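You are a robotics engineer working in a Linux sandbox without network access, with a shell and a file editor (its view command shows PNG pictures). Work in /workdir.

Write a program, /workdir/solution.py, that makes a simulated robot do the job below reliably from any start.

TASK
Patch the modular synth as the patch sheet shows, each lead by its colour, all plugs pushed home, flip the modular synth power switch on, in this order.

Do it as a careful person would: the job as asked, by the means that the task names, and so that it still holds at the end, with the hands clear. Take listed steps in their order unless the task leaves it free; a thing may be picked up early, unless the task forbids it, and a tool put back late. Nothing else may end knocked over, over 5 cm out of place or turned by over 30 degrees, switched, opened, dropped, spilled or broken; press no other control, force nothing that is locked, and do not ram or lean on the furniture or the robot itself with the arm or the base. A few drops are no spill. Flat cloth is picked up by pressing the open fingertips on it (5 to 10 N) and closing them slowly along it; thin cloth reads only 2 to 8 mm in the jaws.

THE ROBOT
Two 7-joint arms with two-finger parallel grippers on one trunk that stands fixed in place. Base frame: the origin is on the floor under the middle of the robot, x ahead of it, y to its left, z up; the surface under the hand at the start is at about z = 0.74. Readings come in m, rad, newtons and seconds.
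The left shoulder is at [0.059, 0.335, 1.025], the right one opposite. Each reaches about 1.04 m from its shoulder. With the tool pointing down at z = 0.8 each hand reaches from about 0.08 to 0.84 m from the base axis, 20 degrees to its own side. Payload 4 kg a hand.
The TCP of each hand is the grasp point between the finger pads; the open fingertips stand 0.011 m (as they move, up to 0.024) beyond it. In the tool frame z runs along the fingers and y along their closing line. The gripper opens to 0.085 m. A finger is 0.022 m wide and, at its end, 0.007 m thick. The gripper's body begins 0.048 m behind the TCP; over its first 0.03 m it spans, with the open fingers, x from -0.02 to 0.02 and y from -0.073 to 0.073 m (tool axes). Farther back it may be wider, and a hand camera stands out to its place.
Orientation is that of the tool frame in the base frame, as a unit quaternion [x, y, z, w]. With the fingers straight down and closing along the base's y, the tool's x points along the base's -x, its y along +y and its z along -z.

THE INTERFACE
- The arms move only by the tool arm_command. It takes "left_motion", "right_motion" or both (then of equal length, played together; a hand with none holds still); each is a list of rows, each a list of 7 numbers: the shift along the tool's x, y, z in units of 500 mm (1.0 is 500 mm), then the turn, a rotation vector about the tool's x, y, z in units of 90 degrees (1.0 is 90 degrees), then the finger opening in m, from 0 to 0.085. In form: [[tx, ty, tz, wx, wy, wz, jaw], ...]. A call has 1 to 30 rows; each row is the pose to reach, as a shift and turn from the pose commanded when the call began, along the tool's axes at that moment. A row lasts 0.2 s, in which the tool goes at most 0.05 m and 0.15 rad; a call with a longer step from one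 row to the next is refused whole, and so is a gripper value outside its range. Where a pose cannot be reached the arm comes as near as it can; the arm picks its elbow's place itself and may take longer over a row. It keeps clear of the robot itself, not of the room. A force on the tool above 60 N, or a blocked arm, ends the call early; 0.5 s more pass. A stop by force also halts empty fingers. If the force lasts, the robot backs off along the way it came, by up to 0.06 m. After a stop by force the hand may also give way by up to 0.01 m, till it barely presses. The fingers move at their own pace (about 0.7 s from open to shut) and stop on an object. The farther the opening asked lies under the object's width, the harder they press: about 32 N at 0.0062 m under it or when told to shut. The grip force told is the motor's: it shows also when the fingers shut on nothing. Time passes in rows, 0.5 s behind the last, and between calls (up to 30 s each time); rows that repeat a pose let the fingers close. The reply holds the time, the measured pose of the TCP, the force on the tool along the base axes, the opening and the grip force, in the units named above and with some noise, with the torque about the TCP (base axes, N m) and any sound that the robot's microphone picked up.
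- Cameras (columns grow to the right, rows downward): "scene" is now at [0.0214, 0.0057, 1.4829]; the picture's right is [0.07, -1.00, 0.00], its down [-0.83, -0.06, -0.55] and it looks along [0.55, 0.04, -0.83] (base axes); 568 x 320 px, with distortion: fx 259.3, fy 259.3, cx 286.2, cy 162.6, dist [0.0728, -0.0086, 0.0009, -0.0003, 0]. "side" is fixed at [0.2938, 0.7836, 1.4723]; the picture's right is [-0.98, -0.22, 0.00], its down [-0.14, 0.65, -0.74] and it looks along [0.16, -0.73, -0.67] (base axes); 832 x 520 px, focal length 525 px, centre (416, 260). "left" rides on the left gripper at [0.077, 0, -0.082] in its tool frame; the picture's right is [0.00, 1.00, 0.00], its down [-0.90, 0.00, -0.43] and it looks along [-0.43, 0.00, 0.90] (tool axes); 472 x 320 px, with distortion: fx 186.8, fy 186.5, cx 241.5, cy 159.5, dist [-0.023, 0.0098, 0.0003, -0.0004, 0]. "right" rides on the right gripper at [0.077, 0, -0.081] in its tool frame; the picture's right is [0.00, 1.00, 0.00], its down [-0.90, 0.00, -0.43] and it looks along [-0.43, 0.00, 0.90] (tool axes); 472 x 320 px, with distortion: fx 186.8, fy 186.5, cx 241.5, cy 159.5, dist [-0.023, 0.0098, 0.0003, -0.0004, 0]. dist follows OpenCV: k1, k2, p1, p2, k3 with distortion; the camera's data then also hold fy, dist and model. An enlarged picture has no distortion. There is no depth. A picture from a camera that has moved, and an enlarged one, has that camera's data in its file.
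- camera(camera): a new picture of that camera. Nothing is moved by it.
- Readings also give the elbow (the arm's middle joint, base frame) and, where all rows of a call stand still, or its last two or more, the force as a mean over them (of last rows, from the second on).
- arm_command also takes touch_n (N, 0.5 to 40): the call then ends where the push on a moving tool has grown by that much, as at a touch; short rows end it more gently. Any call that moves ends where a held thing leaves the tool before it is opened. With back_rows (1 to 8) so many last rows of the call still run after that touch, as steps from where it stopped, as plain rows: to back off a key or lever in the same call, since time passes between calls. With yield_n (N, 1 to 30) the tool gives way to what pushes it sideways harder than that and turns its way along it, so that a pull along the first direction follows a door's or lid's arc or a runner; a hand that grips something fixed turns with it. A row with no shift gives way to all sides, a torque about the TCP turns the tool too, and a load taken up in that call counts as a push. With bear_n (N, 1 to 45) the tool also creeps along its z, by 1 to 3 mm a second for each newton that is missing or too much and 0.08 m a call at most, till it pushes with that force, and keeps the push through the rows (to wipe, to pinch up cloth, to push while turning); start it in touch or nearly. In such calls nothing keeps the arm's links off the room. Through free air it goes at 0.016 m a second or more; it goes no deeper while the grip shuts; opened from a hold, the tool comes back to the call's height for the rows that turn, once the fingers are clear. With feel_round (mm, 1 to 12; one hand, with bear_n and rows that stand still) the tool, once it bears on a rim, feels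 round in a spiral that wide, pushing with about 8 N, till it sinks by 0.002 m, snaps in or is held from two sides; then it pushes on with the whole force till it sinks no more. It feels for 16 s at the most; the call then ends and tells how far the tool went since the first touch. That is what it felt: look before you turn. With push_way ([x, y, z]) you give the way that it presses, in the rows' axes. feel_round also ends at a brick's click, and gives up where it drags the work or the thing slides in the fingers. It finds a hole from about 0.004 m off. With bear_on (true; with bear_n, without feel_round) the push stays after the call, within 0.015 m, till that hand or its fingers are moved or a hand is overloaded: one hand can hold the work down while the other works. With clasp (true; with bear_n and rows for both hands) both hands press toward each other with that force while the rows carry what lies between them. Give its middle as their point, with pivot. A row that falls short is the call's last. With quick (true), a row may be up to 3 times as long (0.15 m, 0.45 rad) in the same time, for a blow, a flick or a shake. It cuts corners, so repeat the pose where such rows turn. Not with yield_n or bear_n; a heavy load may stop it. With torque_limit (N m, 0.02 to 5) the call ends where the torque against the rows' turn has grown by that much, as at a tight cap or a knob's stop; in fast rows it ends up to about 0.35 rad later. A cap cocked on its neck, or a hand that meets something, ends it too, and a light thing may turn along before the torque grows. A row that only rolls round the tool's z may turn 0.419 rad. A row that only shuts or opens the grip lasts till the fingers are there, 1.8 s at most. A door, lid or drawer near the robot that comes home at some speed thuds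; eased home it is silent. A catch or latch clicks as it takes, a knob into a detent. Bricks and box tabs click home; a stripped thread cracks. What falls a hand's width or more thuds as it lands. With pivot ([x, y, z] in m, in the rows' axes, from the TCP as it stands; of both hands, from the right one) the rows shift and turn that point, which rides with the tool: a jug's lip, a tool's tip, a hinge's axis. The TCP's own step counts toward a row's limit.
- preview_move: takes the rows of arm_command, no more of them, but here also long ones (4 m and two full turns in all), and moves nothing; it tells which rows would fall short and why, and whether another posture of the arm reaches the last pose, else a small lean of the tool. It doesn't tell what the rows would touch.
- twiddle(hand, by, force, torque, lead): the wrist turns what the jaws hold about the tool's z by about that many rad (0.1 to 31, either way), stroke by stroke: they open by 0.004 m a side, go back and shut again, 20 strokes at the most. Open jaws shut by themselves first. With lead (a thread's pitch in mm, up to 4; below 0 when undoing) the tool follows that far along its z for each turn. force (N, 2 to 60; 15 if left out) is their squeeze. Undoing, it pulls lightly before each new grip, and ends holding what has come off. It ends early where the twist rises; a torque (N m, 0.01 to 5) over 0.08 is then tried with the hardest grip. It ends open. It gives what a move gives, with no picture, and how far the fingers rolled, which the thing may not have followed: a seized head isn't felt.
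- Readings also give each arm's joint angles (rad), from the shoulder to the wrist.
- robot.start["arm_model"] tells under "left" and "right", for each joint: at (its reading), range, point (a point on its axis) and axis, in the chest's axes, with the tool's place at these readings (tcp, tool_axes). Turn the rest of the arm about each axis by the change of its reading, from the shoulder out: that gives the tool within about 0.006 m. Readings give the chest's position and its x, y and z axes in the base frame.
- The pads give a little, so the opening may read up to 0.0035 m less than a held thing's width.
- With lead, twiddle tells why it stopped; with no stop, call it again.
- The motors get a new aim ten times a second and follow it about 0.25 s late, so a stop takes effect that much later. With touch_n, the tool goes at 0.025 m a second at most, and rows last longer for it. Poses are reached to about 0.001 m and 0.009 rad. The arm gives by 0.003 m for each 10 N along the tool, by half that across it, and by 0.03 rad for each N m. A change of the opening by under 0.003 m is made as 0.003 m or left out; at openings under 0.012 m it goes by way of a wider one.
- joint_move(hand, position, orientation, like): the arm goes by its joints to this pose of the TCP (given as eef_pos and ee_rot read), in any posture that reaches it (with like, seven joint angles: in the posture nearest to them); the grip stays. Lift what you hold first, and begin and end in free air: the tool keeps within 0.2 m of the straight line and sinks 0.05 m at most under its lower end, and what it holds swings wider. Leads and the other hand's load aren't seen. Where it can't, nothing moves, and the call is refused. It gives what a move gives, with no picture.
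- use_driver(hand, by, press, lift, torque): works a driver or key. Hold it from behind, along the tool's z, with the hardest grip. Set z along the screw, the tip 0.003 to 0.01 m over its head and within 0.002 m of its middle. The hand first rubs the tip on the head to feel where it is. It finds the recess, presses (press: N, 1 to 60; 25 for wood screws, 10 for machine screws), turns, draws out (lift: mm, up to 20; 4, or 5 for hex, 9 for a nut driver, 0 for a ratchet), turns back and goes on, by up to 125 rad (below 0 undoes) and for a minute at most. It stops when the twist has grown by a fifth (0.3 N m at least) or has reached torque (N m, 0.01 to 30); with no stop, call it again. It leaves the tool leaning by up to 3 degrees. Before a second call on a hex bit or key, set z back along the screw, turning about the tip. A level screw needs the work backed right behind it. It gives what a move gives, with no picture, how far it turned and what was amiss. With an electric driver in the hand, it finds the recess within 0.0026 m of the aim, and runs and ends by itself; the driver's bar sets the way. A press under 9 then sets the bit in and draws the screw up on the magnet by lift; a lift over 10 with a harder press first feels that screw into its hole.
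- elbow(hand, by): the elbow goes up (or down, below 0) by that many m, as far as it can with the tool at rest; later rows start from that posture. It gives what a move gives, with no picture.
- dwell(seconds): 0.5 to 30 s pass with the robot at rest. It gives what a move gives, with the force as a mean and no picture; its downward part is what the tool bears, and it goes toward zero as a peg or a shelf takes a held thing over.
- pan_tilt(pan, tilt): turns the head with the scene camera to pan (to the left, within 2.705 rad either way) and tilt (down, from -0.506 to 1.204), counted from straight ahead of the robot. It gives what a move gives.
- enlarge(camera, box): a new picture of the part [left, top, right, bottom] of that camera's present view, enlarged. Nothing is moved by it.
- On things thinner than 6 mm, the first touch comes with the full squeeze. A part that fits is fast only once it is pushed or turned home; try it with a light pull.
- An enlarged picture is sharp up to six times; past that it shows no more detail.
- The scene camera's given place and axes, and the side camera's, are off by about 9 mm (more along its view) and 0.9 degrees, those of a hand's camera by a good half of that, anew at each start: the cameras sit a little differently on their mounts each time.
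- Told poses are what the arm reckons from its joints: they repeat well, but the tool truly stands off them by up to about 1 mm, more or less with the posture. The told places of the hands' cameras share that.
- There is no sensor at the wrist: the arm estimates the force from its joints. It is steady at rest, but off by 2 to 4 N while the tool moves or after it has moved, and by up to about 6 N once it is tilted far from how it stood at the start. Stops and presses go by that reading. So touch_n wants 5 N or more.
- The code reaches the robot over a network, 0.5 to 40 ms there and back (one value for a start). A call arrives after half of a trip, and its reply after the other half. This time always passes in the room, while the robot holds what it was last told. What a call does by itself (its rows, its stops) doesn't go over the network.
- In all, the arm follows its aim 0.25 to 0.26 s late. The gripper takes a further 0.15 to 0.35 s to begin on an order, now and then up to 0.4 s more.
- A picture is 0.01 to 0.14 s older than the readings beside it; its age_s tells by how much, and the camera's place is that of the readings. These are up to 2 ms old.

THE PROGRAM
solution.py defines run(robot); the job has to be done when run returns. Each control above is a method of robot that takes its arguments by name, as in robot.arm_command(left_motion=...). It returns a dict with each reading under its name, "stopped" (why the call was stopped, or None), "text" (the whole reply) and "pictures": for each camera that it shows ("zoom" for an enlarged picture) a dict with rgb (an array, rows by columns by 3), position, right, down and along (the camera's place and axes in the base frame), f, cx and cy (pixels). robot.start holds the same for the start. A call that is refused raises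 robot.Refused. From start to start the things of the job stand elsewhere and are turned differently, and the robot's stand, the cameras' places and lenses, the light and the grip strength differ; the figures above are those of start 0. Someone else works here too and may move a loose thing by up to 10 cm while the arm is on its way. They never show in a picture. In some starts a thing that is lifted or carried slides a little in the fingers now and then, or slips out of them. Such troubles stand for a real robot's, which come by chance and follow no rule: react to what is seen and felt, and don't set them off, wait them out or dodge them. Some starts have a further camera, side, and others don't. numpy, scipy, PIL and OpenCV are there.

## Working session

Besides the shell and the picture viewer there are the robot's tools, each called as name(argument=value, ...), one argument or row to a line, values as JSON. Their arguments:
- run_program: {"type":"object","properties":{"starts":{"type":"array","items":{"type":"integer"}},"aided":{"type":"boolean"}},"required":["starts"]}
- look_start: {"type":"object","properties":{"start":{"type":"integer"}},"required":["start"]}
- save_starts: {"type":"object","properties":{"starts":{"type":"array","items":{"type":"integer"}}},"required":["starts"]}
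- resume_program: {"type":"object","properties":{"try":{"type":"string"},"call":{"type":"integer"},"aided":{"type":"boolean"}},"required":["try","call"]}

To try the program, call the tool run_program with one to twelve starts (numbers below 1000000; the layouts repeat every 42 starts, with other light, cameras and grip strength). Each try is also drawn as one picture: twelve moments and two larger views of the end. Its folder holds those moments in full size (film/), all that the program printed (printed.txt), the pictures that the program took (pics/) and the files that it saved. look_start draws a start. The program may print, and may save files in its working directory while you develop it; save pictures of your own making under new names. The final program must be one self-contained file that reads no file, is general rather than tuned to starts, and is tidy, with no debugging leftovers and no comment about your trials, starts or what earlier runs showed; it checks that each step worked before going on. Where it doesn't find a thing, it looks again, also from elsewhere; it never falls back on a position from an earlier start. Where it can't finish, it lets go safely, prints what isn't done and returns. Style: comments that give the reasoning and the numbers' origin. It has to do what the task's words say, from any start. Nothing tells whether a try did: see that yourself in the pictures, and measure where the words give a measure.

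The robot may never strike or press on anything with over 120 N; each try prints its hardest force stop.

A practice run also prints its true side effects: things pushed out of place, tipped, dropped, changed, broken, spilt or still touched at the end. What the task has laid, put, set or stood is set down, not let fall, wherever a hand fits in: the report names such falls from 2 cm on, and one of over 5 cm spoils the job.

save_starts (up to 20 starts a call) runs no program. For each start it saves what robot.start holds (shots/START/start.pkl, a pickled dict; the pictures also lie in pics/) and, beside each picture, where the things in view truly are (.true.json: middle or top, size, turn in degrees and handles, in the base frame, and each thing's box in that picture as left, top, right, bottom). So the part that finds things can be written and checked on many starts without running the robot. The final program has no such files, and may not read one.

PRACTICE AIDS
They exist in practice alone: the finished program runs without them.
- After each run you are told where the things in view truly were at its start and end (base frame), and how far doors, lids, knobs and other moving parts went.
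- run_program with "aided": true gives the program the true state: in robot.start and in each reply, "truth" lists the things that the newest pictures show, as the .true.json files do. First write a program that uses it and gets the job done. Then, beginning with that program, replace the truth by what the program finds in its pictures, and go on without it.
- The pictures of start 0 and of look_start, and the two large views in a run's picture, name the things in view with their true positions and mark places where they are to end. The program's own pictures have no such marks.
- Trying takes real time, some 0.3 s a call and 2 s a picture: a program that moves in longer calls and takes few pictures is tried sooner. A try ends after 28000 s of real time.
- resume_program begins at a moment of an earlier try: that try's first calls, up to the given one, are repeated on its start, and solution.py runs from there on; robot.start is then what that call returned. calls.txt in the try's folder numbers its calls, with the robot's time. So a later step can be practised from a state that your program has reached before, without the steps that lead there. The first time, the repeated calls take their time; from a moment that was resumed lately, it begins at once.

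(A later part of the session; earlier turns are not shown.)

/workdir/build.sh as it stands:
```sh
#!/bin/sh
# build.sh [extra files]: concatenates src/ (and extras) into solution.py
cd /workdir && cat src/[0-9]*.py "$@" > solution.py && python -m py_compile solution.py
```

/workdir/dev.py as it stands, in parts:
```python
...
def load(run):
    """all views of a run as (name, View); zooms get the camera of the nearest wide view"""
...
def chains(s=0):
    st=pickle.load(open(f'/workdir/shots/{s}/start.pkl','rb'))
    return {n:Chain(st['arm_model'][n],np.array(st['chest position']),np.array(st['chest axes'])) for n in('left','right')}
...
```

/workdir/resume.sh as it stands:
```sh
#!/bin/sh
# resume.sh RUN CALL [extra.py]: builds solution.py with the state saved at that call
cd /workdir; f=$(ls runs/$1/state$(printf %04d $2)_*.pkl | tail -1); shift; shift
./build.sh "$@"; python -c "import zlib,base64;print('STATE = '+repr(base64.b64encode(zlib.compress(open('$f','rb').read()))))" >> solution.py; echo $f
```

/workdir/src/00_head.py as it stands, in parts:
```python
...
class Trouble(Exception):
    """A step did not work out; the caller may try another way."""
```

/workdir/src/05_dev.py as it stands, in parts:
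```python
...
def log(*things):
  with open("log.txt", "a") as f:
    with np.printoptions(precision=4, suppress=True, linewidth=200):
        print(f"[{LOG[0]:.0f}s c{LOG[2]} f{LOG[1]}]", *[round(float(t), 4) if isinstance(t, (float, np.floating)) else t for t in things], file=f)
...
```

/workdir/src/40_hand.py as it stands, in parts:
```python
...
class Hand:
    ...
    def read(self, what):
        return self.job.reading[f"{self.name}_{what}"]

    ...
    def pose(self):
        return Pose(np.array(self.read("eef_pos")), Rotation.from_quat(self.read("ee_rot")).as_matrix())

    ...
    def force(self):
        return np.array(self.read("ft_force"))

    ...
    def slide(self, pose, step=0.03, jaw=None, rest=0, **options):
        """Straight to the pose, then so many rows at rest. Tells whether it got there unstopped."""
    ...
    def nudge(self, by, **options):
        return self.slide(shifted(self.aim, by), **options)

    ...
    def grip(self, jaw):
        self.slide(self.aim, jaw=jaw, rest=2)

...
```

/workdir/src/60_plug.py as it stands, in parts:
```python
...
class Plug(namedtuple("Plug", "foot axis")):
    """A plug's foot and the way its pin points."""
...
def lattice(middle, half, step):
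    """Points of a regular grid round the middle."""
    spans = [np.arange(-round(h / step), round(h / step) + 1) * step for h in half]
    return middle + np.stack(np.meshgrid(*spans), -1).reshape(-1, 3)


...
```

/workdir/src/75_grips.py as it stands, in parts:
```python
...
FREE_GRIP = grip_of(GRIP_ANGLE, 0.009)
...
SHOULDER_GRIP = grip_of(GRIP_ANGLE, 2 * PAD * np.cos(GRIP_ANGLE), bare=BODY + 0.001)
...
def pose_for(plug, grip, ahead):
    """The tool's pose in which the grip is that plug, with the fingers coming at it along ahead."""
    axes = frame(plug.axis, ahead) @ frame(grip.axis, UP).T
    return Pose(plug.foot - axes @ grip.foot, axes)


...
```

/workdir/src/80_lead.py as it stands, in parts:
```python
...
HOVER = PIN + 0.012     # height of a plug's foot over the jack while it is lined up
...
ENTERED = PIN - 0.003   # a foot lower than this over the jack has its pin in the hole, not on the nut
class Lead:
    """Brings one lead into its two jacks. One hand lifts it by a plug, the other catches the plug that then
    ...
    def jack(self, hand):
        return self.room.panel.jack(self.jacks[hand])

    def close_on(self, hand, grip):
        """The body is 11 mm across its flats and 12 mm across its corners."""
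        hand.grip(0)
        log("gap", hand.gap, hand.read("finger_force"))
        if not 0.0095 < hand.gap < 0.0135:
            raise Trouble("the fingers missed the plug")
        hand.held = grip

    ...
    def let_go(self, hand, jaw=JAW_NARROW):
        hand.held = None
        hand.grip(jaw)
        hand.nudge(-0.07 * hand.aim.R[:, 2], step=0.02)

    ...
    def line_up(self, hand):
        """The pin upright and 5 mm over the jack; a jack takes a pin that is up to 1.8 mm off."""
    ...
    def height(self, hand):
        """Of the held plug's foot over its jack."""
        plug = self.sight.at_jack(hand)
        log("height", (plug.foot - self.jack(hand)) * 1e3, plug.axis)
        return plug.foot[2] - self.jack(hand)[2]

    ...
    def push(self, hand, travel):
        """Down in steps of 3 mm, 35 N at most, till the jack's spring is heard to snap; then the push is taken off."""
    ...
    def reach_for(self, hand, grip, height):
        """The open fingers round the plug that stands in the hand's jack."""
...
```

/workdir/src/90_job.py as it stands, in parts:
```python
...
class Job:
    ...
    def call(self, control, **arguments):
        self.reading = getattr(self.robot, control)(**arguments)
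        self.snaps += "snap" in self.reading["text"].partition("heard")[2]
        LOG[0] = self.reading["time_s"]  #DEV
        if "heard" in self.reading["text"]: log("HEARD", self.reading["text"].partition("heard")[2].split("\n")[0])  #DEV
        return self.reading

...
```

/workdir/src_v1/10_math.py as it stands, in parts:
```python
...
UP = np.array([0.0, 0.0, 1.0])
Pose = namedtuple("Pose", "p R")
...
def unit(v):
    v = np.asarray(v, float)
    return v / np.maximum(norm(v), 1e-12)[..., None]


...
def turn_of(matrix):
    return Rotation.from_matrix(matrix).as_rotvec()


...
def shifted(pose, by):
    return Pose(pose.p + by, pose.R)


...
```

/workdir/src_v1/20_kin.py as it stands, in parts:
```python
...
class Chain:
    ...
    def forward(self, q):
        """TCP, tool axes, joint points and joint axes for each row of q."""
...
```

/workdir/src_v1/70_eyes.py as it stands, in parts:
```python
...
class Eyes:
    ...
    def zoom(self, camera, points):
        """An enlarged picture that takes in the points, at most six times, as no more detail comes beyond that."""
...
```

```bash
cd /workdir && cat > x1.py <<'E'

DATA = []
def rec(tag, hand, job):
    DATA.append(dict(tag=tag, aim=tuple(hand.aim), pose=tuple(hand.pose), q=hand.q, F=hand.force, T=np.array(hand.read("ft_torque")), snaps=job.snaps, name=hand.name))
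    pickle.dump(DATA, open("push.pkl", "wb"))

def experiment(self, hand):
    job = self.job
    self.sight.mounts = {}
    for method in ("plain", "yield", "slant", "wiggle", "bear_yield", "slantwiggle", "shoulder"):
        log("METHOD", method)
        self.line_up(hand)
        ahead = unit(hand.pose.R[:, 2] * [1, 1, 0]); aside = np.cross(UP, ahead)
        hand.nudge(-0.011 * UP, touch_n=7)
        h = self.height(hand)
        if h > ENTERED:
            hand.slide(hand.aim, rest=4, bear_n=8, feel_round=5, push_way=(-UP @ hand.aim.R).tolist())
            h = self.height(hand)
        snaps, z0, F0 = job.snaps, hand.pose.p[2], hand.force
        base, sag0 = hand.aim, hand.pose.p[2] - hand.aim.p[2]
        rec(method, hand, job)
        def say():
            rec(method, hand, job)
            d = hand.pose.p - hand.aim.p
            log("  ", method, round((z0 - hand.pose.p[2]) * 1e3, 1), "F", np.array([hand.force @ ahead, hand.force @ aside, hand.force[2]]),
                "sag", np.array([d @ ahead, d @ aside, d[2]]) * 1e3, job.snaps - snaps, job.reading["stopped"])
        if method == "shoulder":
            self.room.plugged[self.jacks[hand]] = self.colour
            self.let_go(hand)
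            self.reach_for(hand, SHOULDER_GRIP, h)
            for c in ("left", "right"): job.eyes.zoom(c, lattice(self.jack(hand) + 0.03 * UP, (0.04,) * 3, 0.04))
            hand.grip(0)
            log("shoulder gap", hand.gap)
            for c in ("left", "right"): job.eyes.zoom(c, lattice(self.jack(hand) + 0.03 * UP, (0.04,) * 3, 0.04))
            z0, base, sag0 = hand.pose.p[2], hand.aim, hand.pose.p[2] - hand.aim.p[2]
            h += 0.004
        for k in range(1, 13):
            back = 0.3 * max(0, hand.pose.p[2] - hand.aim.p[2] - sag0 + 0.002) * ("slant" in method)
            goal = shifted(base, -0.003 * k * UP - back * ahead)
            if method == "yield":
                hand.nudge(-0.003 * UP, step=0.0015, rest=2, yield_n=1)
            elif method == "bear_yield":
                hand.slide(hand.aim, rest=12, yield_n=1, bear_n=14 + 4 * k, push_way=(-UP @ hand.aim.R).tolist())
                hand.aim = hand.pose
            elif "wiggle" in method:
                rows = []
                for a in np.arange(1, 9) * np.pi / 3.5:
                    p = shifted(goal, 0.002 * (np.cos(a) * ahead + np.sin(a) * aside) * (a < 7))
                    rows += hand.rows(p, 1, 0)[-1:]
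                job.call("arm_command", **{f"{hand.name}_motion": rows + rows[-1:]})
                hand.aim = goal
            else:
                hand.slide(goal, step=0.0015, rest=2)
            say()
            if job.snaps > snaps or z0 - hand.pose.p[2] > h + 0.002 or hand.force[2] > (38 if method == "shoulder" else 26):
                break
        hand.slide(hand.pose)
        if method == "shoulder":
            for c in ("left", "right"): job.eyes.zoom(c, lattice(self.jack(hand) + 0.03 * UP, (0.04,) * 3, 0.04))
            self.let_go(hand)
            break
        h = max(0, self.height(hand)) * (job.snaps == snaps)
        hand.held = None
        hand.grip(0.018)
        hand.slide(pose_for(Plug(self.jack(hand) + h * UP, -UP), FREE_GRIP, ahead), step=0.005)
        self.close_on(hand, FREE_GRIP)
        hand.slide(pose_for(Plug(self.jack(hand) + HOVER * UP, -UP), FREE_GRIP, ahead), step=0.003)
Lead.insert = experiment
N_LEADS = 5
E
./resume.sh 020_start0 653 x1.py
```

```text
runs/020_start0/state0653_insert2.pkl
```

resume_program(
  try="020_start0",
  call=653,
)

```text
start 0: the program ran to its end; ended at 1542 s after 598 calls; force stops 0; side effects: ms pink a is still touched; picture: runs/021_start0/film.png
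truly, at the start (base frame, m): yellow patch lead middle [0.348, 0.236, 0.743]; yellow plug middle [0.354, 0.41, 0.746], turned -7.0 degrees; yellow plug middle [0.341, 0.063, 0.746], turned -7.0 degrees; blue patch lead middle [0.343, -0.208, 0.743]; blue plug middle [0.333, -0.035, 0.746], turned -1.0 degrees; blue plug middle [0.352, -0.382, 0.746], turned -1.0 degrees; green patch lead middle [0.404, 0.2, 0.743]; green plug middle [0.428, 0.372, 0.746], turned -13.0 degrees; green plug middle [0.378, 0.028, 0.746], turned -12.0 degrees; red patch lead middle [0.383, -0.216, 0.743]; red plug middle [0.377, -0.042, 0.746], turned -2.0 degrees; red plug middle [0.388, -0.389, 0.746], turned -2.0 degrees; purple patch lead middle [0.678, 0.185, 0.743]; purple plug middle [0.641, 0.355, 0.746], turned 4.0 degrees; purple plug middle [0.715, 0.014, 0.746], turned 8.0 degrees; orange patch lead middle [0.674, -0.24, 0.743]
truly, at the end (base frame, m): yellow patch lead middle [0.348, 0.236, 0.743]; yellow plug middle [0.354, 0.41, 0.746], turned -7.0 degrees; yellow plug middle [0.341, 0.063, 0.746], turned -7.0 degrees; blue patch lead middle [0.508, 0.03, 0.876]; blue plug middle [0.473, 0.013, 0.81], turned 31.0 degrees; blue plug middle [0.508, -0.045, 0.812], turned 178.0 degrees; green patch lead middle [0.561, -0.044, 0.849]; green plug middle [0.508, 0.013, 0.81], turned -42.0 degrees; green plug middle [0.507, -0.103, 0.811], turned -102.0 degrees; red patch lead middle [0.473, -0.097, 0.899]; red plug middle [0.437, -0.044, 0.81], turned -87.0 degrees; red plug middle [0.471, -0.161, 0.81], turned -58.0 degrees; purple patch lead middle [0.508, -0.138, 0.904]; purple plug middle [0.472, -0.103, 0.811], turned -30.0 degrees; purple plug middle [0.506, -0.161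, 0.81], turned -75.0 degrees; orange patch lead middle [0.674, -0.24, 0.743]
not done: the fingers missed the plug
```

```bash
cd /workdir; ls runs | tail -2; cut -c1-170 runs/021_start0/log.txt | grep -v "in_hand\|registered" | head -90
```

```text
020_start8
021_start0
[0s c653 f0] ===== pink
[0s c656 f0] synth [ 0.0652 -0.496  -0.0001] 0.0312
[0s c656 f0] second left [ 0.8745 -0.4851  0.    ] [ 0.216 -0.135  0.09 ]
[770s c659 f0] METHOD plain
[770s c663 f1] align [-4.191   0.457  15.0031] [-0.0091 -0.0083 -0.9999]
[772s c666 f2] align [-0.3832 -0.4516  5.8407] [-0.0032 -0.0116 -0.9999]
[774s c670 f3] height [-0.159  -0.0852 10.014 ] [-0.0096 -0.0041 -0.9999]
[776s c671 f3]    plain 1.2 F [-5.7507  0.458   6.4   ] sag [-0.1335 -0.1913  3.6968] 0 None
[778s c672 f3]    plain 4.1 F [-4.701   0.0127  8.1   ] sag [-0.0949 -0.0553  3.7968] 0 None
[779s c673 f3]    plain 4.6 F [-5.8681  1.0794  9.9   ] sag [ 0.498  -0.2973  6.2968] 0 None
[781s c674 f3]    plain 5.0 F [-6.0127  0.3119 14.2   ] sag [ 0.8087 -0.2385  8.8968] 0 None
[782s c675 f3]    plain 5.6 F [-5.4886  0.604  17.4   ] sag [ 0.77   -0.3746 11.2968] 0 None
[784s c676 f3]    plain 6.1 F [-8.3182  2.8048 20.2   ] sag [ 1.3142 -0.5292 13.7968] 0 None
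[785s c677 f3]    plain 8.5 F [-10.144    2.5885  22.4   ] sag [ 2.2464 -0.353  14.3968] 0 None
[787s c678 f3]    plain 9.7 F [-7.0854  3.2631 24.3   ] sag [ 2.4697 -0.343  16.1968] 0 None
[788s c679 f3]    plain 11.5 F [-7.6697  4.3112 26.2   ] sag [ 2.7805 -0.2843 17.3968] 0 None
[789s c682 f4] height [ 0.6307 -0.5385  3.7118] [-0.0394  0.0359 -0.9986]
[793s c685 f4] gap 0.0112 31.8
[795s c686 f4] METHOD yield
[795s c688 f5] align [ 0.1954 -0.3319 12.6399] [-0.0112 -0.0029 -0.9999]
[798s c692 f6] height [-0.2094 -0.0165  9.7401] [-0.0078  0.0001 -1.    ]
[800s c693 f6]    yield 0.7 F [-1.4422 -2.7514  5.    ] sag [0.8301 0.1043 3.7633] 0 None
[802s c694 f6]    yield 2.9 F [-2.561  -1.7724  5.6   ] sag [0.6067 0.0942 4.5633] 0 None
[803s c695 f6]    yield 4.4 F [-1.7447 -2.004   6.3   ] sag [0.1986 0.21   6.0633] 0 None
[805s c696 f6]    yield 4.8 F [-1.6555 -2.9849  7.    ] sag [0.1499 0.2974 8.6633] 0 None
[806s c697 f6]    yield 5.2 F [-0.5367 -3.9638  7.2   ] sag [ 0.1397  0.5207 11.2633] 0 None
[808s c698 f6]    yield 5.3 F [-0.7702 -3.7506  8.6   ] sag [ 0.0524  0.472  14.1633] 0 None
[809s c699 f6]    yield 5.7 F [ 1.8147 -4.4841  9.3   ] sag [-0.1324  0.598  16.7633] 0 None
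[811s c700 f6]    yield 5.8 F [ 2.4766 -5.2599 10.2   ] sag [-0.3659  0.8112 19.6633] 0 None
[812s c701 f6]    yield 5.9 F [ 3.9042 -5.1505 11.4   ] sag [-0.4532  0.7625 22.5633] 0 None
[814s c702 f6]    yield 5.9 F [ 4.6838 -6.5477 12.7   ] sag [-0.5506  0.9371 25.5633] 0 None
[815s c703 f6]    yield 6.0 F [ 6.5113 -7.3603 13.2   ] sag [-0.6867  0.9758 28.4633] 0 None
[817s c704 f6]    yield 6.1 F [ 6.3062 -6.7876 14.9   ] sag [-0.8227  1.0144 31.3633] 0 None
[818s c707 f7] height [-3.2104 10.8378 21.3251] [ 0.0687 -0.0103 -0.9976]
[823s c710 f7] gap 0.0 30.9
[823s c710 f7] TROUBLE the fingers missed the plug
[844s c722 f7] gap 0.0122 31.6
[846s c723 f7] HEARD : pop
[858s c733 f8] in_air 0.7149 [ 0.4577 -0.1956  1.0004] [ 0.0723 -0.8124 -0.5786] [24, 39, 8] ['right', 'left'] 0.6615
[858s c733 f9] dangles [-0.0231  0.0035  0.0281]
[858s c733 f9] catch left 3.8451 [ 0.2754 -0.9613  0.    ]
[873s c740 f9] in_air 0.9344 [ 0.4544 -0.195   0.9977] [ 0.0767 -0.7337 -0.6751] [40, 25] ['scene', 'left'] 0.5467
[875s c743 f10] in_air 0.9329 [ 0.4544 -0.195   0.9978] [ 0.0772 -0.7354 -0.6732] [40, 25] ['scene', 'left'] 0.5432
[880s c746 f11] gap 0.0112 31.7
[895s c758 f13] bring right 0.0 [0.4851 0.8745 0.    ] [ 0.074 -0.105  0.09 ]
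[895s c758 f13] METHOD plain
[895s c762 f14] align [ 2.9747 -2.1298 -0.4991] [ 0.0183  0.0082 -0.9998]
[897s c765 f15] align [-1.3958 -0.0665  2.7065] [-0.0227  0.0183 -0.9996]
[900s c769 f16] height [ 0.691   0.0808 13.3984] [ 0.0033 -0.0076 -1.    ]
[917s c772 f17] height [-7.686  -8.0342 13.1361] [-0.1647 -0.3412 -0.9255]
[920s c773 f17]    plain 1.0 F [ 0.1423 -3.1273 11.9   ] sag [-2.8817  3.316  -3.    ] 0 None
[921s c774 f17]    plain 1.7 F [ 1.7161 -3.2795 14.8   ] sag [-1.9009  3.4054 -0.7   ] 0 None
[923s c775 f17]    plain 2.9 F [ 1.9658 -1.8803 19.    ] sag [-0.2987  3.6126  1.1   ] 0 None
[924s c776 f17]    plain 5.1 F [ 4.8494 -1.3014 19.9   ] sag [1.3137 3.5964 1.9   ] 0 None
[926s c777 f17]    plain 8.0 F [ 8.5005 -0.8667 19.1   ] sag [2.6154 3.5214 2.    ] 0 None
[927s c778 f17]    plain 12.8 F [ 7.2679 -1.3257 16.3   ] sag [2.0995 4.0351 0.2   ] 0 None
[929s c779 f17]    plain 16.8 F [ 6.3562 -1.9491 15.7   ] sag [ 1.3705  4.3153 -0.8   ] 0 None
[930s c782 f18] height [-5.241  -2.1834 12.262 ] [-0.4356 -0.74   -0.5125]
[936s c785 f18] gap 0.0 22.5
[936s c785 f18] TROUBLE the fingers missed the plug
[954s c799 f19] in_air 0.9216 [ 0.4592 -0.1834  0.9777] [-0.2681  0.4505 -0.8515] [40, 39, 18] ['scene', 'right'] 0.5428
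[954s c799 f20] dangles [-0.0171  0.007   0.022 ]
[954s c799 f20] catch right 1.1141 [0.2422 0.9702 0.    ]
[960s c803 f20] in_air 1.0698 [ 0.4589 -0.1832  0.9781] [-0.3358  0.4846 -0.8077] [40, 22] ['scene', 'right'] 0.4772
[962s c806 f21] in_air 1.0725 [ 0.4589 -0.1832  0.978 ] [-0.3391  0.4861 -0.8054] [40, 22] ['scene'] 1.1551
[966s c809 f22] gap 0.0119 31.5
[982s c821 f24] bring right 0.4354 [0.4851 0.8745 0.    ] [ 0.074 -0.135  0.09 ]
[982s c821 f24] METHOD plain
[982s c825 f25] align [ 2.5112 -2.8097 11.276 ] [-0.0246  0.0172 -0.9995]
[983s c828 f26] align [ 0.5105 -0.1227  6.1509] [ 0.0019  0.0051 -1.    ]
[986s c832 f27] height [-0.4573  0.0591 13.0551] [-0.0016 -0.017  -0.9999]
[1000s c835 f28] height [-5.357   2.1778  5.844 ] [-0.0161  0.0011 -0.9999]
[1002s c836 f28]    plain 0.1 F [-3.2437  0.4883  3.1   ] sag [-0.0875 -0.0485  2.9   ] 0 None
[1004s c837 f28]    plain 1.2 F [-4.1849  1.5672  8.8   ] sag [-0.3594  0.0294  4.8   ] 0 None
[1005s c838 f28]    plain 3.6 F [-3.3684  2.363  11.1   ] sag [-0.4953  0.0684  5.4   ] 0 None
[1007s c839 f28] HEARD : snap
[1007s c839 f28]    plain 5.9 F [-3.6879  3.558  11.6   ] sag [-0.5828  0.0199  6.1   ] 1 None
[1008s c842 f29] height [-7.8534  3.5733  0.5959] [-0.0805  0.0553 -0.9952]
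[1012s c845 f29] gap 0.0112 31.1
[1014s c846 f29] HEARD : pop
[1014s c846 f29] METHOD yield
[1014s c848 f30] align [ 1.077  -3.8223 12.5899] [-0.0232 -0.0254 -0.9994]
[1016s c851 f31] align [-0.2741  0.5603  5.0279] [-0.0006  0.007  -1.    ]
[1018s c855 f32] height [ 1.1752  1.6415 12.0706] [ 0.0188  0.0353 -0.9992]
[1034s c858 f33] height [-3.9355  2.7911  5.5175] [-0.0051 -0.0277 -0.9996]
[1036s c859 f33]    yield 0.0 F [-0.6062 -0.559  -1.9   ] sag [-0.0878 -0.0479  3.    ] 0 None
[1038s c860 f33]    yield 0.0 F [ 0.9189 -1.8909 -2.4   ] sag [-0.1357  0.0398  6.    ] 0 None
[1039s c861 f33]    yield 0.0 F [ 2.4994 -2.2811 -2.4   ] sag [-0.1836  0.1276  9.    ] 0 None
[1041s c862 f33]    yield 0.0 F [ 2.2198 -1.978  -0.1   ] sag [-0.2714  0.0796 12.    ] 0 None
[1042s c863 f33]    yield 0.1 F [ 3.0746 -3.3342 -0.7   ] sag [-0.3193  0.1674 14.9   ] 0 None
```

```bash
cd /workdir && cut -c1-150 runs/021_start0/log.txt | grep -v "in_hand\|registered\|in_air\|dangles\|    yield" | tail -n +72 | head -120
```

```text
[1103s c911 f40] METHOD plain
[1103s c915 f41] align [ 3.7313 -1.5457 11.3828] [-0.0312 -0.0078 -0.9995]
[1104s c918 f42] align [-0.6625  0.0698  4.685 ] [-0.0079 -0.0061 -0.9999]
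[1107s c922 f43] height [ 0.9272  0.9034 12.5591] [ 0.0191  0.0388 -0.9991]
[1120s c925 f44] height [-3.0199  4.2694  7.3393] [-0.0166 -0.0626 -0.9979]
[1123s c926 f44]    plain 0.1 F [-1.2253 -0.6772  4.    ] sag [-0.1359  0.0392  2.9   ] 0 None
[1124s c927 f44]    plain 0.3 F [-2.2733 -0.2281 11.    ] sag [-0.3593  0.0299  5.7   ] 0 None
[1126s c928 f44]    plain 0.4 F [-3.448   0.0367 18.4   ] sag [-0.4468 -0.0184  8.6   ] 0 None
[1127s c929 f44]    plain 0.5 F [-6.3133  0.0527 26.3   ] sag [-0.6702 -0.0277 11.5   ] 0 None
[1128s c932 f45] height [-3.3889  2.6998  7.035 ] [-0.0216 -0.0826 -0.9964]
[1132s c935 f45] gap 0.0115 32.1
[1134s c936 f45] METHOD yield
[1134s c938 f46] align [ 0.8895 -3.482  11.9007] [-0.0369 -0.0253 -0.999 ]
[1136s c941 f47] align [0.3723 1.322  4.1755] [ 0.0253  0.0231 -0.9994]
[1139s c945 f48] height [ 0.481  -0.9086 13.4055] [-0.0164 -0.0318 -0.9994]
[1152s c948 f49] height [-4.2069  2.4876  8.1644] [ 0.0062 -0.0807 -0.9967]
[1172s c963 f50] height [-7.9764 -0.9349 30.8913] [ 0.0282 -0.0726 -0.997 ]
[1178s c966 f50] gap 0.0029 32.1
[1178s c966 f50] TROUBLE the fingers missed the plug
[1193s c979 f52] catch right 2.1889 [0.5594 0.8289 0.    ]
[1206s c989 f54] gap 0.0115 31.7
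[1219s c1000 f56] bring right 1.4257 [0.4851 0.8745 0.    ] [ 0.074 -0.135  0.09 ]
[1219s c1000 f56] METHOD plain
[1219s c1004 f57] align [ 2.266  -1.1523 11.5961] [-0.0067 -0.0155 -0.9999]
[1220s c1007 f58] align [-0.0355  0.9085  4.1167] [ 0.0015  0.003  -1.    ]
[1223s c1011 f59] height [ 1.0727  0.125  11.712 ] [ 0.0126  0.0307 -0.9995]
[1241s c1014 f60] height [-5.3504 -1.5697 11.7547] [-0.1309 -0.2317 -0.9639]
[1243s c1015 f60]    plain 0.2 F [-4.1071  1.8391 12.7   ] sag [3.5492 4.941  0.8   ] 0 None
[1245s c1016 f60]    plain 1.4 F [-2.0289  1.3906 16.7   ] sag [5.7347 5.1237 2.6   ] 0 None
[1246s c1017 f60]    plain 2.3 F [-0.4165  1.3699 19.2   ] sag [7.2206 4.9186 4.7   ] 0 None
[1248s c1018 f60]    plain 4.1 F [ 4.1278 -0.2267 23.5   ] sag [9.0953 5.0433 5.9   ] 0 None
[1249s c1019 f60]    plain 5.9 F [ 5.0309 -0.412  24.8   ] sag [10.7561  4.9351  7.1   ] 0 None
[1251s c1020 f60]    plain 8.7 F [ 9.2358 -1.3964 24.3   ] sag [12.2715  5.0893  7.3   ] 0 None
[1252s c1021 f60]    plain 15.7 F [ 7.7681 -2.6676 18.4   ] sag [11.1544  5.0417  3.3   ] 0 None
[1253s c1024 f61] height [-1.0238  9.8206 -2.0182] [-0.2845 -0.485  -0.8269]
[1259s c1027 f61] gap 0.0112 32.1
[1262s c1028 f61] METHOD yield
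[1262s c1030 f62] align [ 2.4059 14.499   8.4713] [ 0.0978  0.1338 -0.9862]
[1263s c1033 f63] align [5.5891 8.0847 2.2632] [ 0.1357  0.187  -0.9729]
[1265s c1036 f64] align [-4.7962 -5.7103 10.1027] [-0.1024 -0.0864 -0.991 ]
[1268s c1040 f65] height [ 4.8876 11.1547 10.3766] [ 0.174   0.2783 -0.9446]
[1277s c1048 f66] height [ 4.4683 14.2914 -6.6321] [ 0.1391  0.2193 -0.9657]
[1282s c1051 f66] gap 0.0112 31.4
[1285s c1052 f66] METHOD slant
[1285s c1054 f67] align [-2.382   6.2474  5.8555] [-0.0075 -0.0069 -0.9999]
[1286s c1057 f68] align [0.9064 0.1566 5.7425] [ 0.0031  0.0015 -1.    ]
[1288s c1061 f69] height [ 0.0629 -0.064   7.8424] [ 0.0031  0.0015 -1.    ]
[1290s c1062 f69]    slant 3.2 F [-3.0612  1.9388 -4.8   ] sag [ 4.8491  5.0585 -5.7011] 0 None
[1292s c1063 f69]    slant 5.9 F [-3.7573  0.7366 -3.    ] sag [ 4.6153  4.9595 -5.4011] 0 None
[1293s c1064 f69]    slant 8.6 F [-3.137   0.8598 -2.3   ] sag [ 4.8912  4.8353 -5.1011] 0 None
[1295s c1065 f69]    slant 11.6 F [-1.9084  1.3296 -2.    ] sag [ 4.7822  4.3766 -5.1011] 0 None
[1296s c1068 f70] height [-1.1519  1.3898 -6.0493] [ 0.0057 -0.0071 -1.    ]
[1301s c1071 f70] gap 0.0112 31.5
[1303s c1072 f70] METHOD wiggle
[1303s c1074 f71] align [-1.8549  6.2831  6.6995] [-0.004  -0.0054 -1.    ]
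[1305s c1077 f72] align [0.0548 0.1972 4.6299] [-0.0017  0.0032 -1.    ]
[1307s c1081 f73] height [-0.4294  0.2332  8.1207] [-0.0023  0.0029 -1.    ]
[1310s c1082 f73]    wiggle 3.3 F [-0.346   1.4143 -2.4   ] sag [ 5.339   4.5419 -5.8011] 0 None
[1312s c1083 f73]    wiggle 6.1 F [-1.9341  0.9692 -2.    ] sag [ 4.7934  4.6912 -5.6011] 0 None
[1314s c1084 f73]    wiggle 9.3 F [-2.9011  1.4538 -2.2   ] sag [ 5.4137  4.8147 -5.8011] 0 None
[1317s c1085 f73]    wiggle 12.0 F [-1.55    0.4975 -1.4   ] sag [ 4.9794  4.567  -5.5011] 0 None
[1318s c1088 f74] height [ 0.851   2.4168 -5.5896] [-0.2133 -0.359  -0.9086]
[1322s c1091 f74] gap 0.0022 31.7
[1322s c1091 f74] TROUBLE the fingers missed the plug
[1340s c1105 f76] catch right 3.0282 [0.5594 0.8289 0.    ]
[1352s c1115 f78] gap 0.0115 32.0
[1364s c1125 f80] bring right 0.3854 [0.2422 0.9702 0.    ] [ 0.074 -0.135  0.09 ]
[1364s c1125 f80] METHOD plain
[1364s c1129 f81] align [ 3.0383 -0.5237 11.8732] [ 0.0043  0.0038 -1.    ]
[1366s c1132 f82] align [-0.5642  1.028   4.368 ] [-0.013   0.0258 -0.9996]
[1368s c1136 f83] height [ 2.5739  3.1624 11.0131] [ 0.0392  0.0677 -0.9969]
[1386s c1139 f84] height [-5.0246 -3.0134 11.0905] [-0.0135 -0.3138 -0.9494]
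[1389s c1140 f84]    plain 0.2 F [-4.0336  2.486  12.2   ] sag [2.7964 5.6595 0.4   ] 0 None
[1390s c1141 f84]    plain 1.6 F [-0.6357  1.6958 14.5   ] sag [5.512  5.9345 2.    ] 0 None
[1392s c1142 f84]    plain 2.8 F [ 1.2811  1.4591 17.4   ] sag [6.8937 6.1812 3.8   ] 0 None
[1393s c1143 f84]    plain 3.8 F [ 3.5365  1.5144 21.1   ] sag [8.203  6.3064 5.8   ] 0 None
[1395s c1144 f84]    plain 6.3 F [ 6.6423  1.0629 22.7   ] sag [10.386   6.2402  6.3   ] 0 None
[1396s c1145 f84]    plain 9.3 F [ 9.2143  0.6826 22.4   ] sag [12.2537  6.1973  6.3   ] 0 None
[1398s c1146 f84]    plain 12.8 F [ 9.1715 -1.1851 20.4   ] sag [12.8587  6.66    5.8   ] 0 None
[1400s c1147 f84]    plain 19.0 F [ 7.251   0.2886 15.1   ] sag [11.0646  6.412   2.6   ] 0 None
[1400s c1150 f85] height [-3.9562 13.219   5.6919] [ 0.0019 -0.2523 -0.9676]
[1406s c1153 f85] gap 0.0 22.0
[1406s c1153 f85] TROUBLE the fingers missed the plug
[1422s c1167 f87] catch right 1.0378 [0.2422 0.9702 0.    ]
[1435s c1177 f89] gap 0.0115 32.1
[1452s c1190 f91] bring right 0.8686 [0.6949 0.7191 0.    ] [ 0.074 -0.135  0.09 ]
[1452s c1190 f91] METHOD plain
[1452s c1194 f92] align [ 2.681  -1.3547 12.3731] [-0.014  -0.0039 -0.9999]
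[1453s c1197 f93] align [-0.0362  0.3824 12.3089] [ 0.0247  0.0115 -0.9996]
[1456s c1201 f94] height [-0.1391 -1.5038 14.1466] [-0.0646 -0.0559 -0.9963]
[1473s c1204 f95] height [ -2.521  -12.4969  11.1516] [-0.2634 -0.2749 -0.9247]
[1476s c1205 f95]    plain 0.0 F [ 0.4213 -0.1501 11.6   ] sag [-2.6607 -5.6036 -0.1   ] 0 None
[1477s c1206 f95]    plain 0.0 F [-0.0029 -0.1414 17.5   ] sag [-2.7992 -5.4593  2.9   ] 0 None
[1479s c1207 f95]    plain 1.3 F [ 2.2017  0.45   19.9   ] sag [-1.3853 -5.4883  4.6   ] 0 None
[1480s c1208 f95]    plain 2.4 F [ 4.236  -0.3695 22.6   ] sag [-0.1791 -5.3007  6.5   ] 0 None
[1482s c1209 f95]    plain 5.1 F [ 5.4998 -0.8197 23.1   ] sag [ 1.8725 -5.272   6.8   ] 0 None
[1483s c1210 f95]    plain 8.1 F [ 7.7881  0.4065 23.    ] sag [ 3.5721 -5.1653  6.8   ] 0 None
[1485s c1211 f95]    plain 10.5 F [10.1283  0.7123 22.5   ] sag [ 4.2069 -5.249   7.4   ] 0 None
[1486s c1212 f95]    plain 18.0 F [ 7.4101 -0.7881 16.1   ] sag [ 1.1626 -5.3989  2.9   ] 0 None
[1487s c1215 f96] height [ 6.9397 -3.2143  1.725 ] [-0.284  -0.3137 -0.9061]
[1493s c1218 f96] gap 0.0115 31.8
[1495s c1219 f96] METHOD yield
[1495s c1221 f97] align [-0.3583 -9.1472  9.4649] [-0.0429 -0.0688 -0.9967]
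[1496s c1224 f98] align [ 0.3402 -0.3569  5.1573] [-0.0004 -0.0047 -1.    ]
[1499s c1228 f99] height [-10.567  -10.5647  11.9178] [-0.5112 -0.4761 -0.7155]
[1517s c1231 f100] height [-12.3176 -21.4296   6.7486] [-0.6367 -0.6169 -0.4626]
[1537s c1246 f101] height [-11.4263 -34.157   18.7199] [-0.6441 -0.6655 -0.3771]
[1542s c1249 f101] gap 0.0 26.5
[1542s c1249 f101] TROUBLE the fingers missed the plug
```

View /workdir/runs/021_start0/film.png

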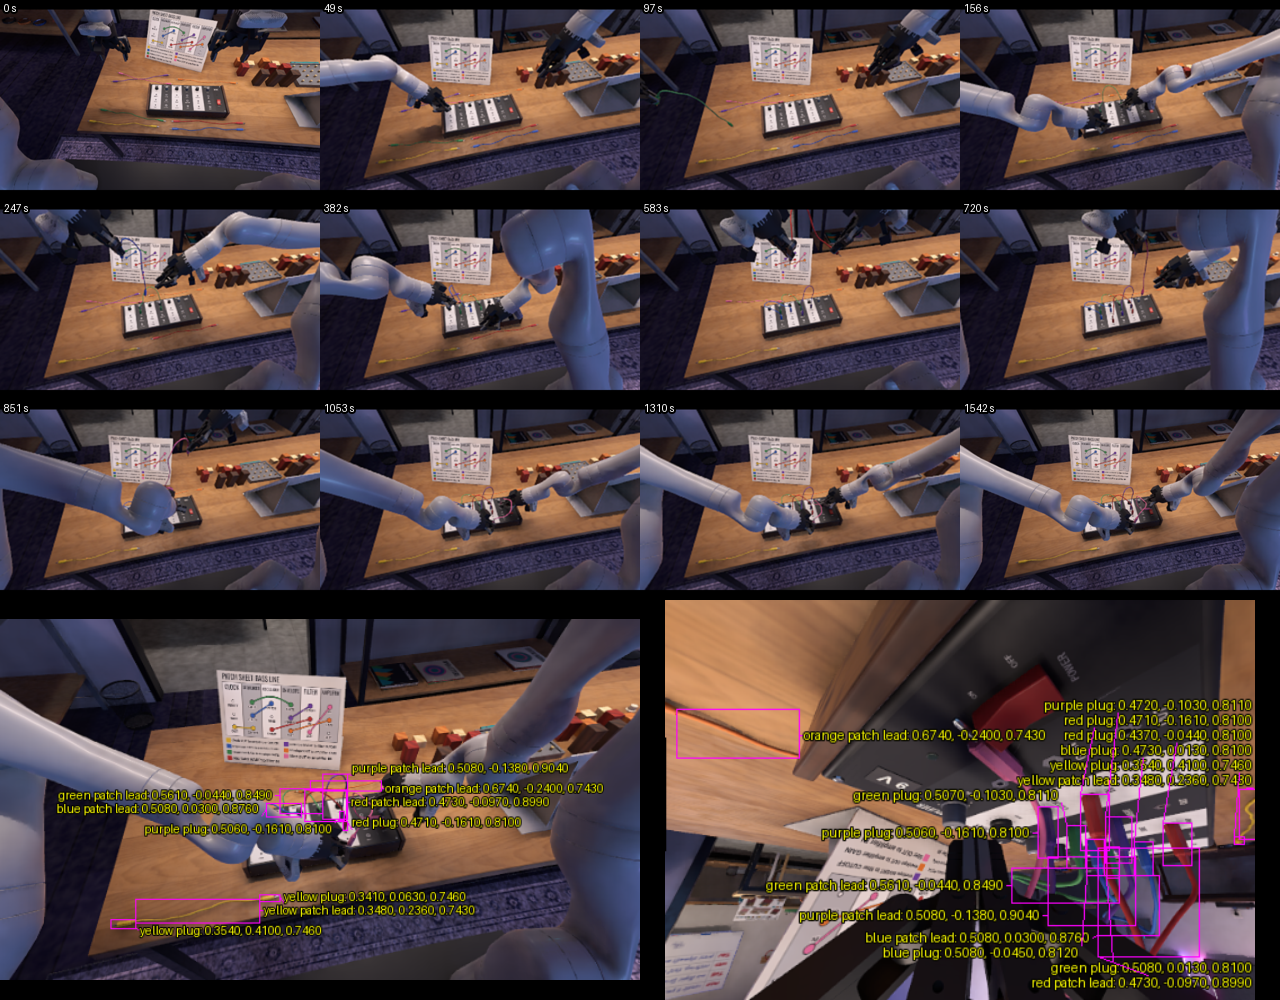

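```bash
cd /workdir && export OMP_NUM_THREADS=1
cat > t22.py <<'E'
from dev import *
D=pickle.load(open('runs/021_start0/push.pkl','rb')); ch=chains(0)
seg=[d for d in D[:10]]
def jac(d):
    p,rot,pts,ax=ch[d['name']].forward(d['q'][None])
    return np.concatenate([np.cross(ax[0],p[0]-pts[0]),ax[0]],1).T
for d in seg:
    J=jac(d); dx=np.r_[d['pose'][0]-d['aim'][0],turn_of(d['pose'][1]@d['aim'][1].T)]
    w=np.r_[d['F'],d['T']]
    print(dx*1e3,w, (J@np.diag(1/np.array([2000]*4+[500]*3))@J.T@w)*1e3)
print(seg[0]['q'])
for d in seg[1:]: print((d['q']-seg[0]['q'])*1e3, jac(d).T@np.r_[d['F'],d['T']])
E
python t22.py
```

```text
[-0.3098  0.2979  1.8968 -2.101  -1.4062  0.4668] [-4.3   1.2   4.1  -0.03 -0.3   0.33] [-0.5361 -0.5315  0.632  -1.092  -0.3043 -1.0197]
[-0.2098 -0.1021  3.6968 -3.0415 -5.0378  0.8116] [-4.8   3.2   6.4  -0.11 -0.45  0.3 ] [-0.0898 -0.3269  1.0819 -0.9893 -1.7171 -0.3406]
[-0.1098 -0.0021  3.7968 -3.0415 -5.0378  0.8116] [-4.1   2.3   8.1   0.12 -0.18  0.34] [ 0.1035 -0.5482  1.4868 -1.6367 -2.4531 -0.3945]
[ 0.2902 -0.5021  6.2968 -3.6871 -7.5265  0.5135] [-4.6   3.8   9.9  -0.05 -0.26  0.29] [ 0.3531 -0.5058  1.8573 -1.8383 -3.3662 -0.0645]
[  0.5902  -0.6021   8.8968  -9.576  -12.5312   1.0406] [-5.1   3.2  14.2  -0.03 -0.26  0.3 ] [ 0.6121 -1.246   3.0466 -3.7092 -5.5936 -0.9867]
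[  0.4902  -0.7021  11.2968 -10.6934 -16.8379   0.9149] [-4.5   3.2  17.4   0.02 -0.25  0.33] [ 1.2331 -1.4889  3.9838 -4.747  -7.8787 -0.7183]
[  0.8902  -1.1021  13.7968 -14.7666 -22.3161   2.1108] [-5.9   6.5  20.2  -0.23 -0.45  0.26] [ 1.6152 -1.2071  4.4486 -4.5851 -9.1974  0.1015]
[  1.7902  -1.4021  14.3968 -15.2327 -24.1255   2.2827] [-7.6   7.2  22.4  -0.29 -0.61  0.34] [ 1.5218 -1.4812  4.8925 -5.2092 -9.8222 -0.3627]
[  1.9902  -1.5021  16.1968 -16.3704 -25.7671   4.2719] [-4.6   6.3  24.3  -0.19 -0.44  0.32] [  2.6244  -1.4973   5.7678  -6.0251 -12.5059   0.766 ]
[  2.2902  -1.6021  17.3968 -17.0237 -28.2681   3.9756] [-4.6   7.5  26.2  -0.22 -0.38  0.28] [  2.9719  -1.4074   6.1285  -6.1663 -13.4631   1.3069]
[ 0.464  1.038 -1.098  1.881 -1.227 -1.159 -1.962]
[ 4.  2.  5.  2.  7. -3. -7.] [ 0.8561 -2.9148 -1.8137  0.5531  0.1187 -0.5497 -0.1477]
[  5.   7.   9.   2.  14.  -3. -12.] [ 0.8043 -3.6781 -2.19   -0.0494  0.3492 -0.5929 -0.1322]
[  9.   9.  12.   2.  19.  -3. -17.] [ 0.5552 -4.6087 -2.4277 -0.0187  0.4682 -0.8876 -0.1651]
[  9.  11.  16.   7.  31.  -5. -28.] [ 1.0016 -6.9266 -3.7815 -0.8612  1.2626 -1.0421 -0.1596]
[ 12.  11.  19.  11.  38.  -9. -36.] [ 0.6801 -8.7559 -4.2853 -1.7202  1.8484 -1.506  -0.1551]
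[ 16.  13.  25.  13.  49. -10. -47.] [  0.2212 -10.1056  -4.4674  -1.2803   1.829   -2.1288  -0.1818]
[ 18.  18.  28.  13.  56. -12. -52.] [  0.7108 -11.1488  -5.2405  -1.1212   1.9804  -2.24    -0.2245]
[ 19.  21.  33.  14.  63. -14. -61.] [ -0.411  -12.5913  -4.9826  -2.5928   2.6569  -2.8471  -0.2069]
[ 21.  25.  37.  16.  70. -14. -64.] [ -0.8116 -13.4854  -5.0982  -2.6727   2.7245  -3.1952  -0.2138]
```

```bash
cd /workdir && cat > x2.py <<'E'

class Done(Exception): pass
def servo_push(self, hand, travel, limit):
    job = self.job
    snaps, start = job.snaps, hand.pose
    ahead = unit(hand.pose.R[:, 2] * [1, 1, 0]); aside = np.cross(UP, ahead)
    for k in range(16):
        hand.slide(Pose(hand.aim.p + (start.p - hand.pose.p) * [1, 1, 0] - 0.003 * UP, start.R @ hand.pose.R.T @ hand.aim.R), step=0.0015, rest=2)
        d = hand.pose.p - hand.aim.p
        log("   push", round((start.p[2] - hand.pose.p[2]) * 1e3, 1), "F", np.array([hand.force @ ahead, hand.force @ aside, hand.force[2]]), "sag", np.array([d @ ahead, d @ aside, d[2]]) * 1e3,
            "off", (hand.pose.p - start.p)[:2] * 1e3, turn_of(hand.pose.R @ start.R.T) * 1e3, job.snaps - snaps)
        if job.snaps > snaps or start.p[2] - hand.pose.p[2] > travel or hand.force[2] > limit:
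            break
    hand.slide(hand.pose)
    return job.snaps > snaps

def experiment(self, hand):
  job = self.job
  self.sight.mounts = {}
  try:
    for method in ("servo", "servo_off", "shoulder"):
        log("METHOD", method)
        self.line_up(hand)
        ahead = unit(hand.pose.R[:, 2] * [1, 1, 0]); aside = np.cross(UP, ahead)
        if method == "servo_off":
            hand.nudge(0.0008 * (ahead + aside))
        hand.nudge(-0.011 * UP, touch_n=7)
        h = self.height(hand)
        if h > ENTERED:
            hand.slide(hand.aim, rest=4, bear_n=8, feel_round=5, push_way=(-UP @ hand.aim.R).tolist())
            hand.aim = hand.pose
            h = self.height(hand)
        if h > ENTERED:
            raise Trouble("no entry")
        if method == "shoulder":
            hand.nudge(-(h - 0.005) * UP, step=0.0015, rest=2)
            h = self.height(hand)
            self.room.plugged[self.jacks[hand]] = self.colour
            self.let_go(hand)
            self.reach_for(hand, SHOULDER_GRIP, h)
            for c in ("left", "right"): job.eyes.zoom(c, lattice(self.jack(hand) + 0.03 * UP, (0.04,) * 3, 0.04))
            hand.grip(0)
            log("shoulder gap", hand.gap)
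            for c in ("left", "right"): job.eyes.zoom(c, lattice(self.jack(hand) + 0.03 * UP, (0.04,) * 3, 0.04))
            servo_push(self, hand, h + 0.007, 40)
            for c in ("left", "right"): job.eyes.zoom(c, lattice(self.jack(hand) + 0.03 * UP, (0.04,) * 3, 0.04))
            self.let_go(hand)
            break
        home = servo_push(self, hand, h + 0.002, 26)
        h = max(0, self.height(hand)) * (not home)
        hand.held = None
        hand.grip(0.018)
        hand.slide(pose_for(Plug(self.jack(hand) + h * UP, -UP), FREE_GRIP, ahead), step=0.005)
        self.close_on(hand, FREE_GRIP)
        hand.slide(pose_for(Plug(self.jack(hand) + HOVER * UP, -UP), FREE_GRIP, ahead), step=0.003)
  except Trouble as t:
    log("ENDED", t)
    raise Done
Lead.insert = experiment
N_LEADS = 5
_run = run
def run(robot):
    try: _run(robot)
    except Done: pass
E
./resume.sh 020_start0 653 x2.py
```

```text
runs/020_start0/state0653_insert2.pkl
```

resume_program(
  try="020_start0",
  call=653,
)

```text
start 0: the program ran to its end; ended at 884 s after 111 calls; force stops 0; side effects: none; picture: runs/022_start0/film.png
truly, at the start (base frame, m): yellow patch lead middle [0.348, 0.236, 0.743]; yellow plug middle [0.354, 0.41, 0.746], turned -7.0 degrees; yellow plug middle [0.341, 0.063, 0.746], turned -7.0 degrees; blue patch lead middle [0.343, -0.208, 0.743]; blue plug middle [0.333, -0.035, 0.746], turned -1.0 degrees; blue plug middle [0.352, -0.382, 0.746], turned -1.0 degrees; green patch lead middle [0.404, 0.2, 0.743]; green plug middle [0.428, 0.372, 0.746], turned -13.0 degrees; green plug middle [0.378, 0.028, 0.746], turned -12.0 degrees; red patch lead middle [0.383, -0.216, 0.743]; red plug middle [0.377, -0.042, 0.746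], turned -2.0 degrees; red plug middle [0.388, -0.389, 0.746], turned -2.0 degrees; purple patch lead middle [0.678, 0.185, 0.743]; purple plug middle [0.641, 0.355, 0.746], turned 4.0 degrees; purple plug middle [0.715, 0.014, 0.746], turned 8.0 degrees; orange patch lead middle [0.674, -0.24, 0.743]
truly, at the end (base frame, m): yellow patch lead middle [0.348, 0.236, 0.743]; yellow plug middle [0.354, 0.41, 0.746], turned -7.0 degrees; yellow plug middle [0.341, 0.063, 0.746], turned -7.0 degrees; blue patch lead middle [0.507, 0.027, 0.878]; blue plug middle [0.475, 0.01, 0.81], turned 34.0 degrees; blue plug middle [0.511, -0.047, 0.812], turned -171.0 degrees; green patch lead middle [0.564, -0.044, 0.85]; green plug middle [0.51, 0.011, 0.81], turned -51.0 degrees; green plug middle [0.512, -0.105, 0.811], turned -92.0 degrees; red patch lead middle [0.477, -0.101, 0.9]; red plug middle [0.441, -0.048, 0.81], turned -88.0 degrees; red plug middle [0.478, -0.164, 0.81], turned -50.0 degrees; purple patch lead middle [0.515, -0.141, 0.904]; purple plug middle [0.477, -0.106, 0.811], turned -29.0 degrees; purple plug middle [0.513, -0.163, 0.81], turned -73.0 degrees; orange patch lead middle [0.674, -0.24, 0.743]
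```

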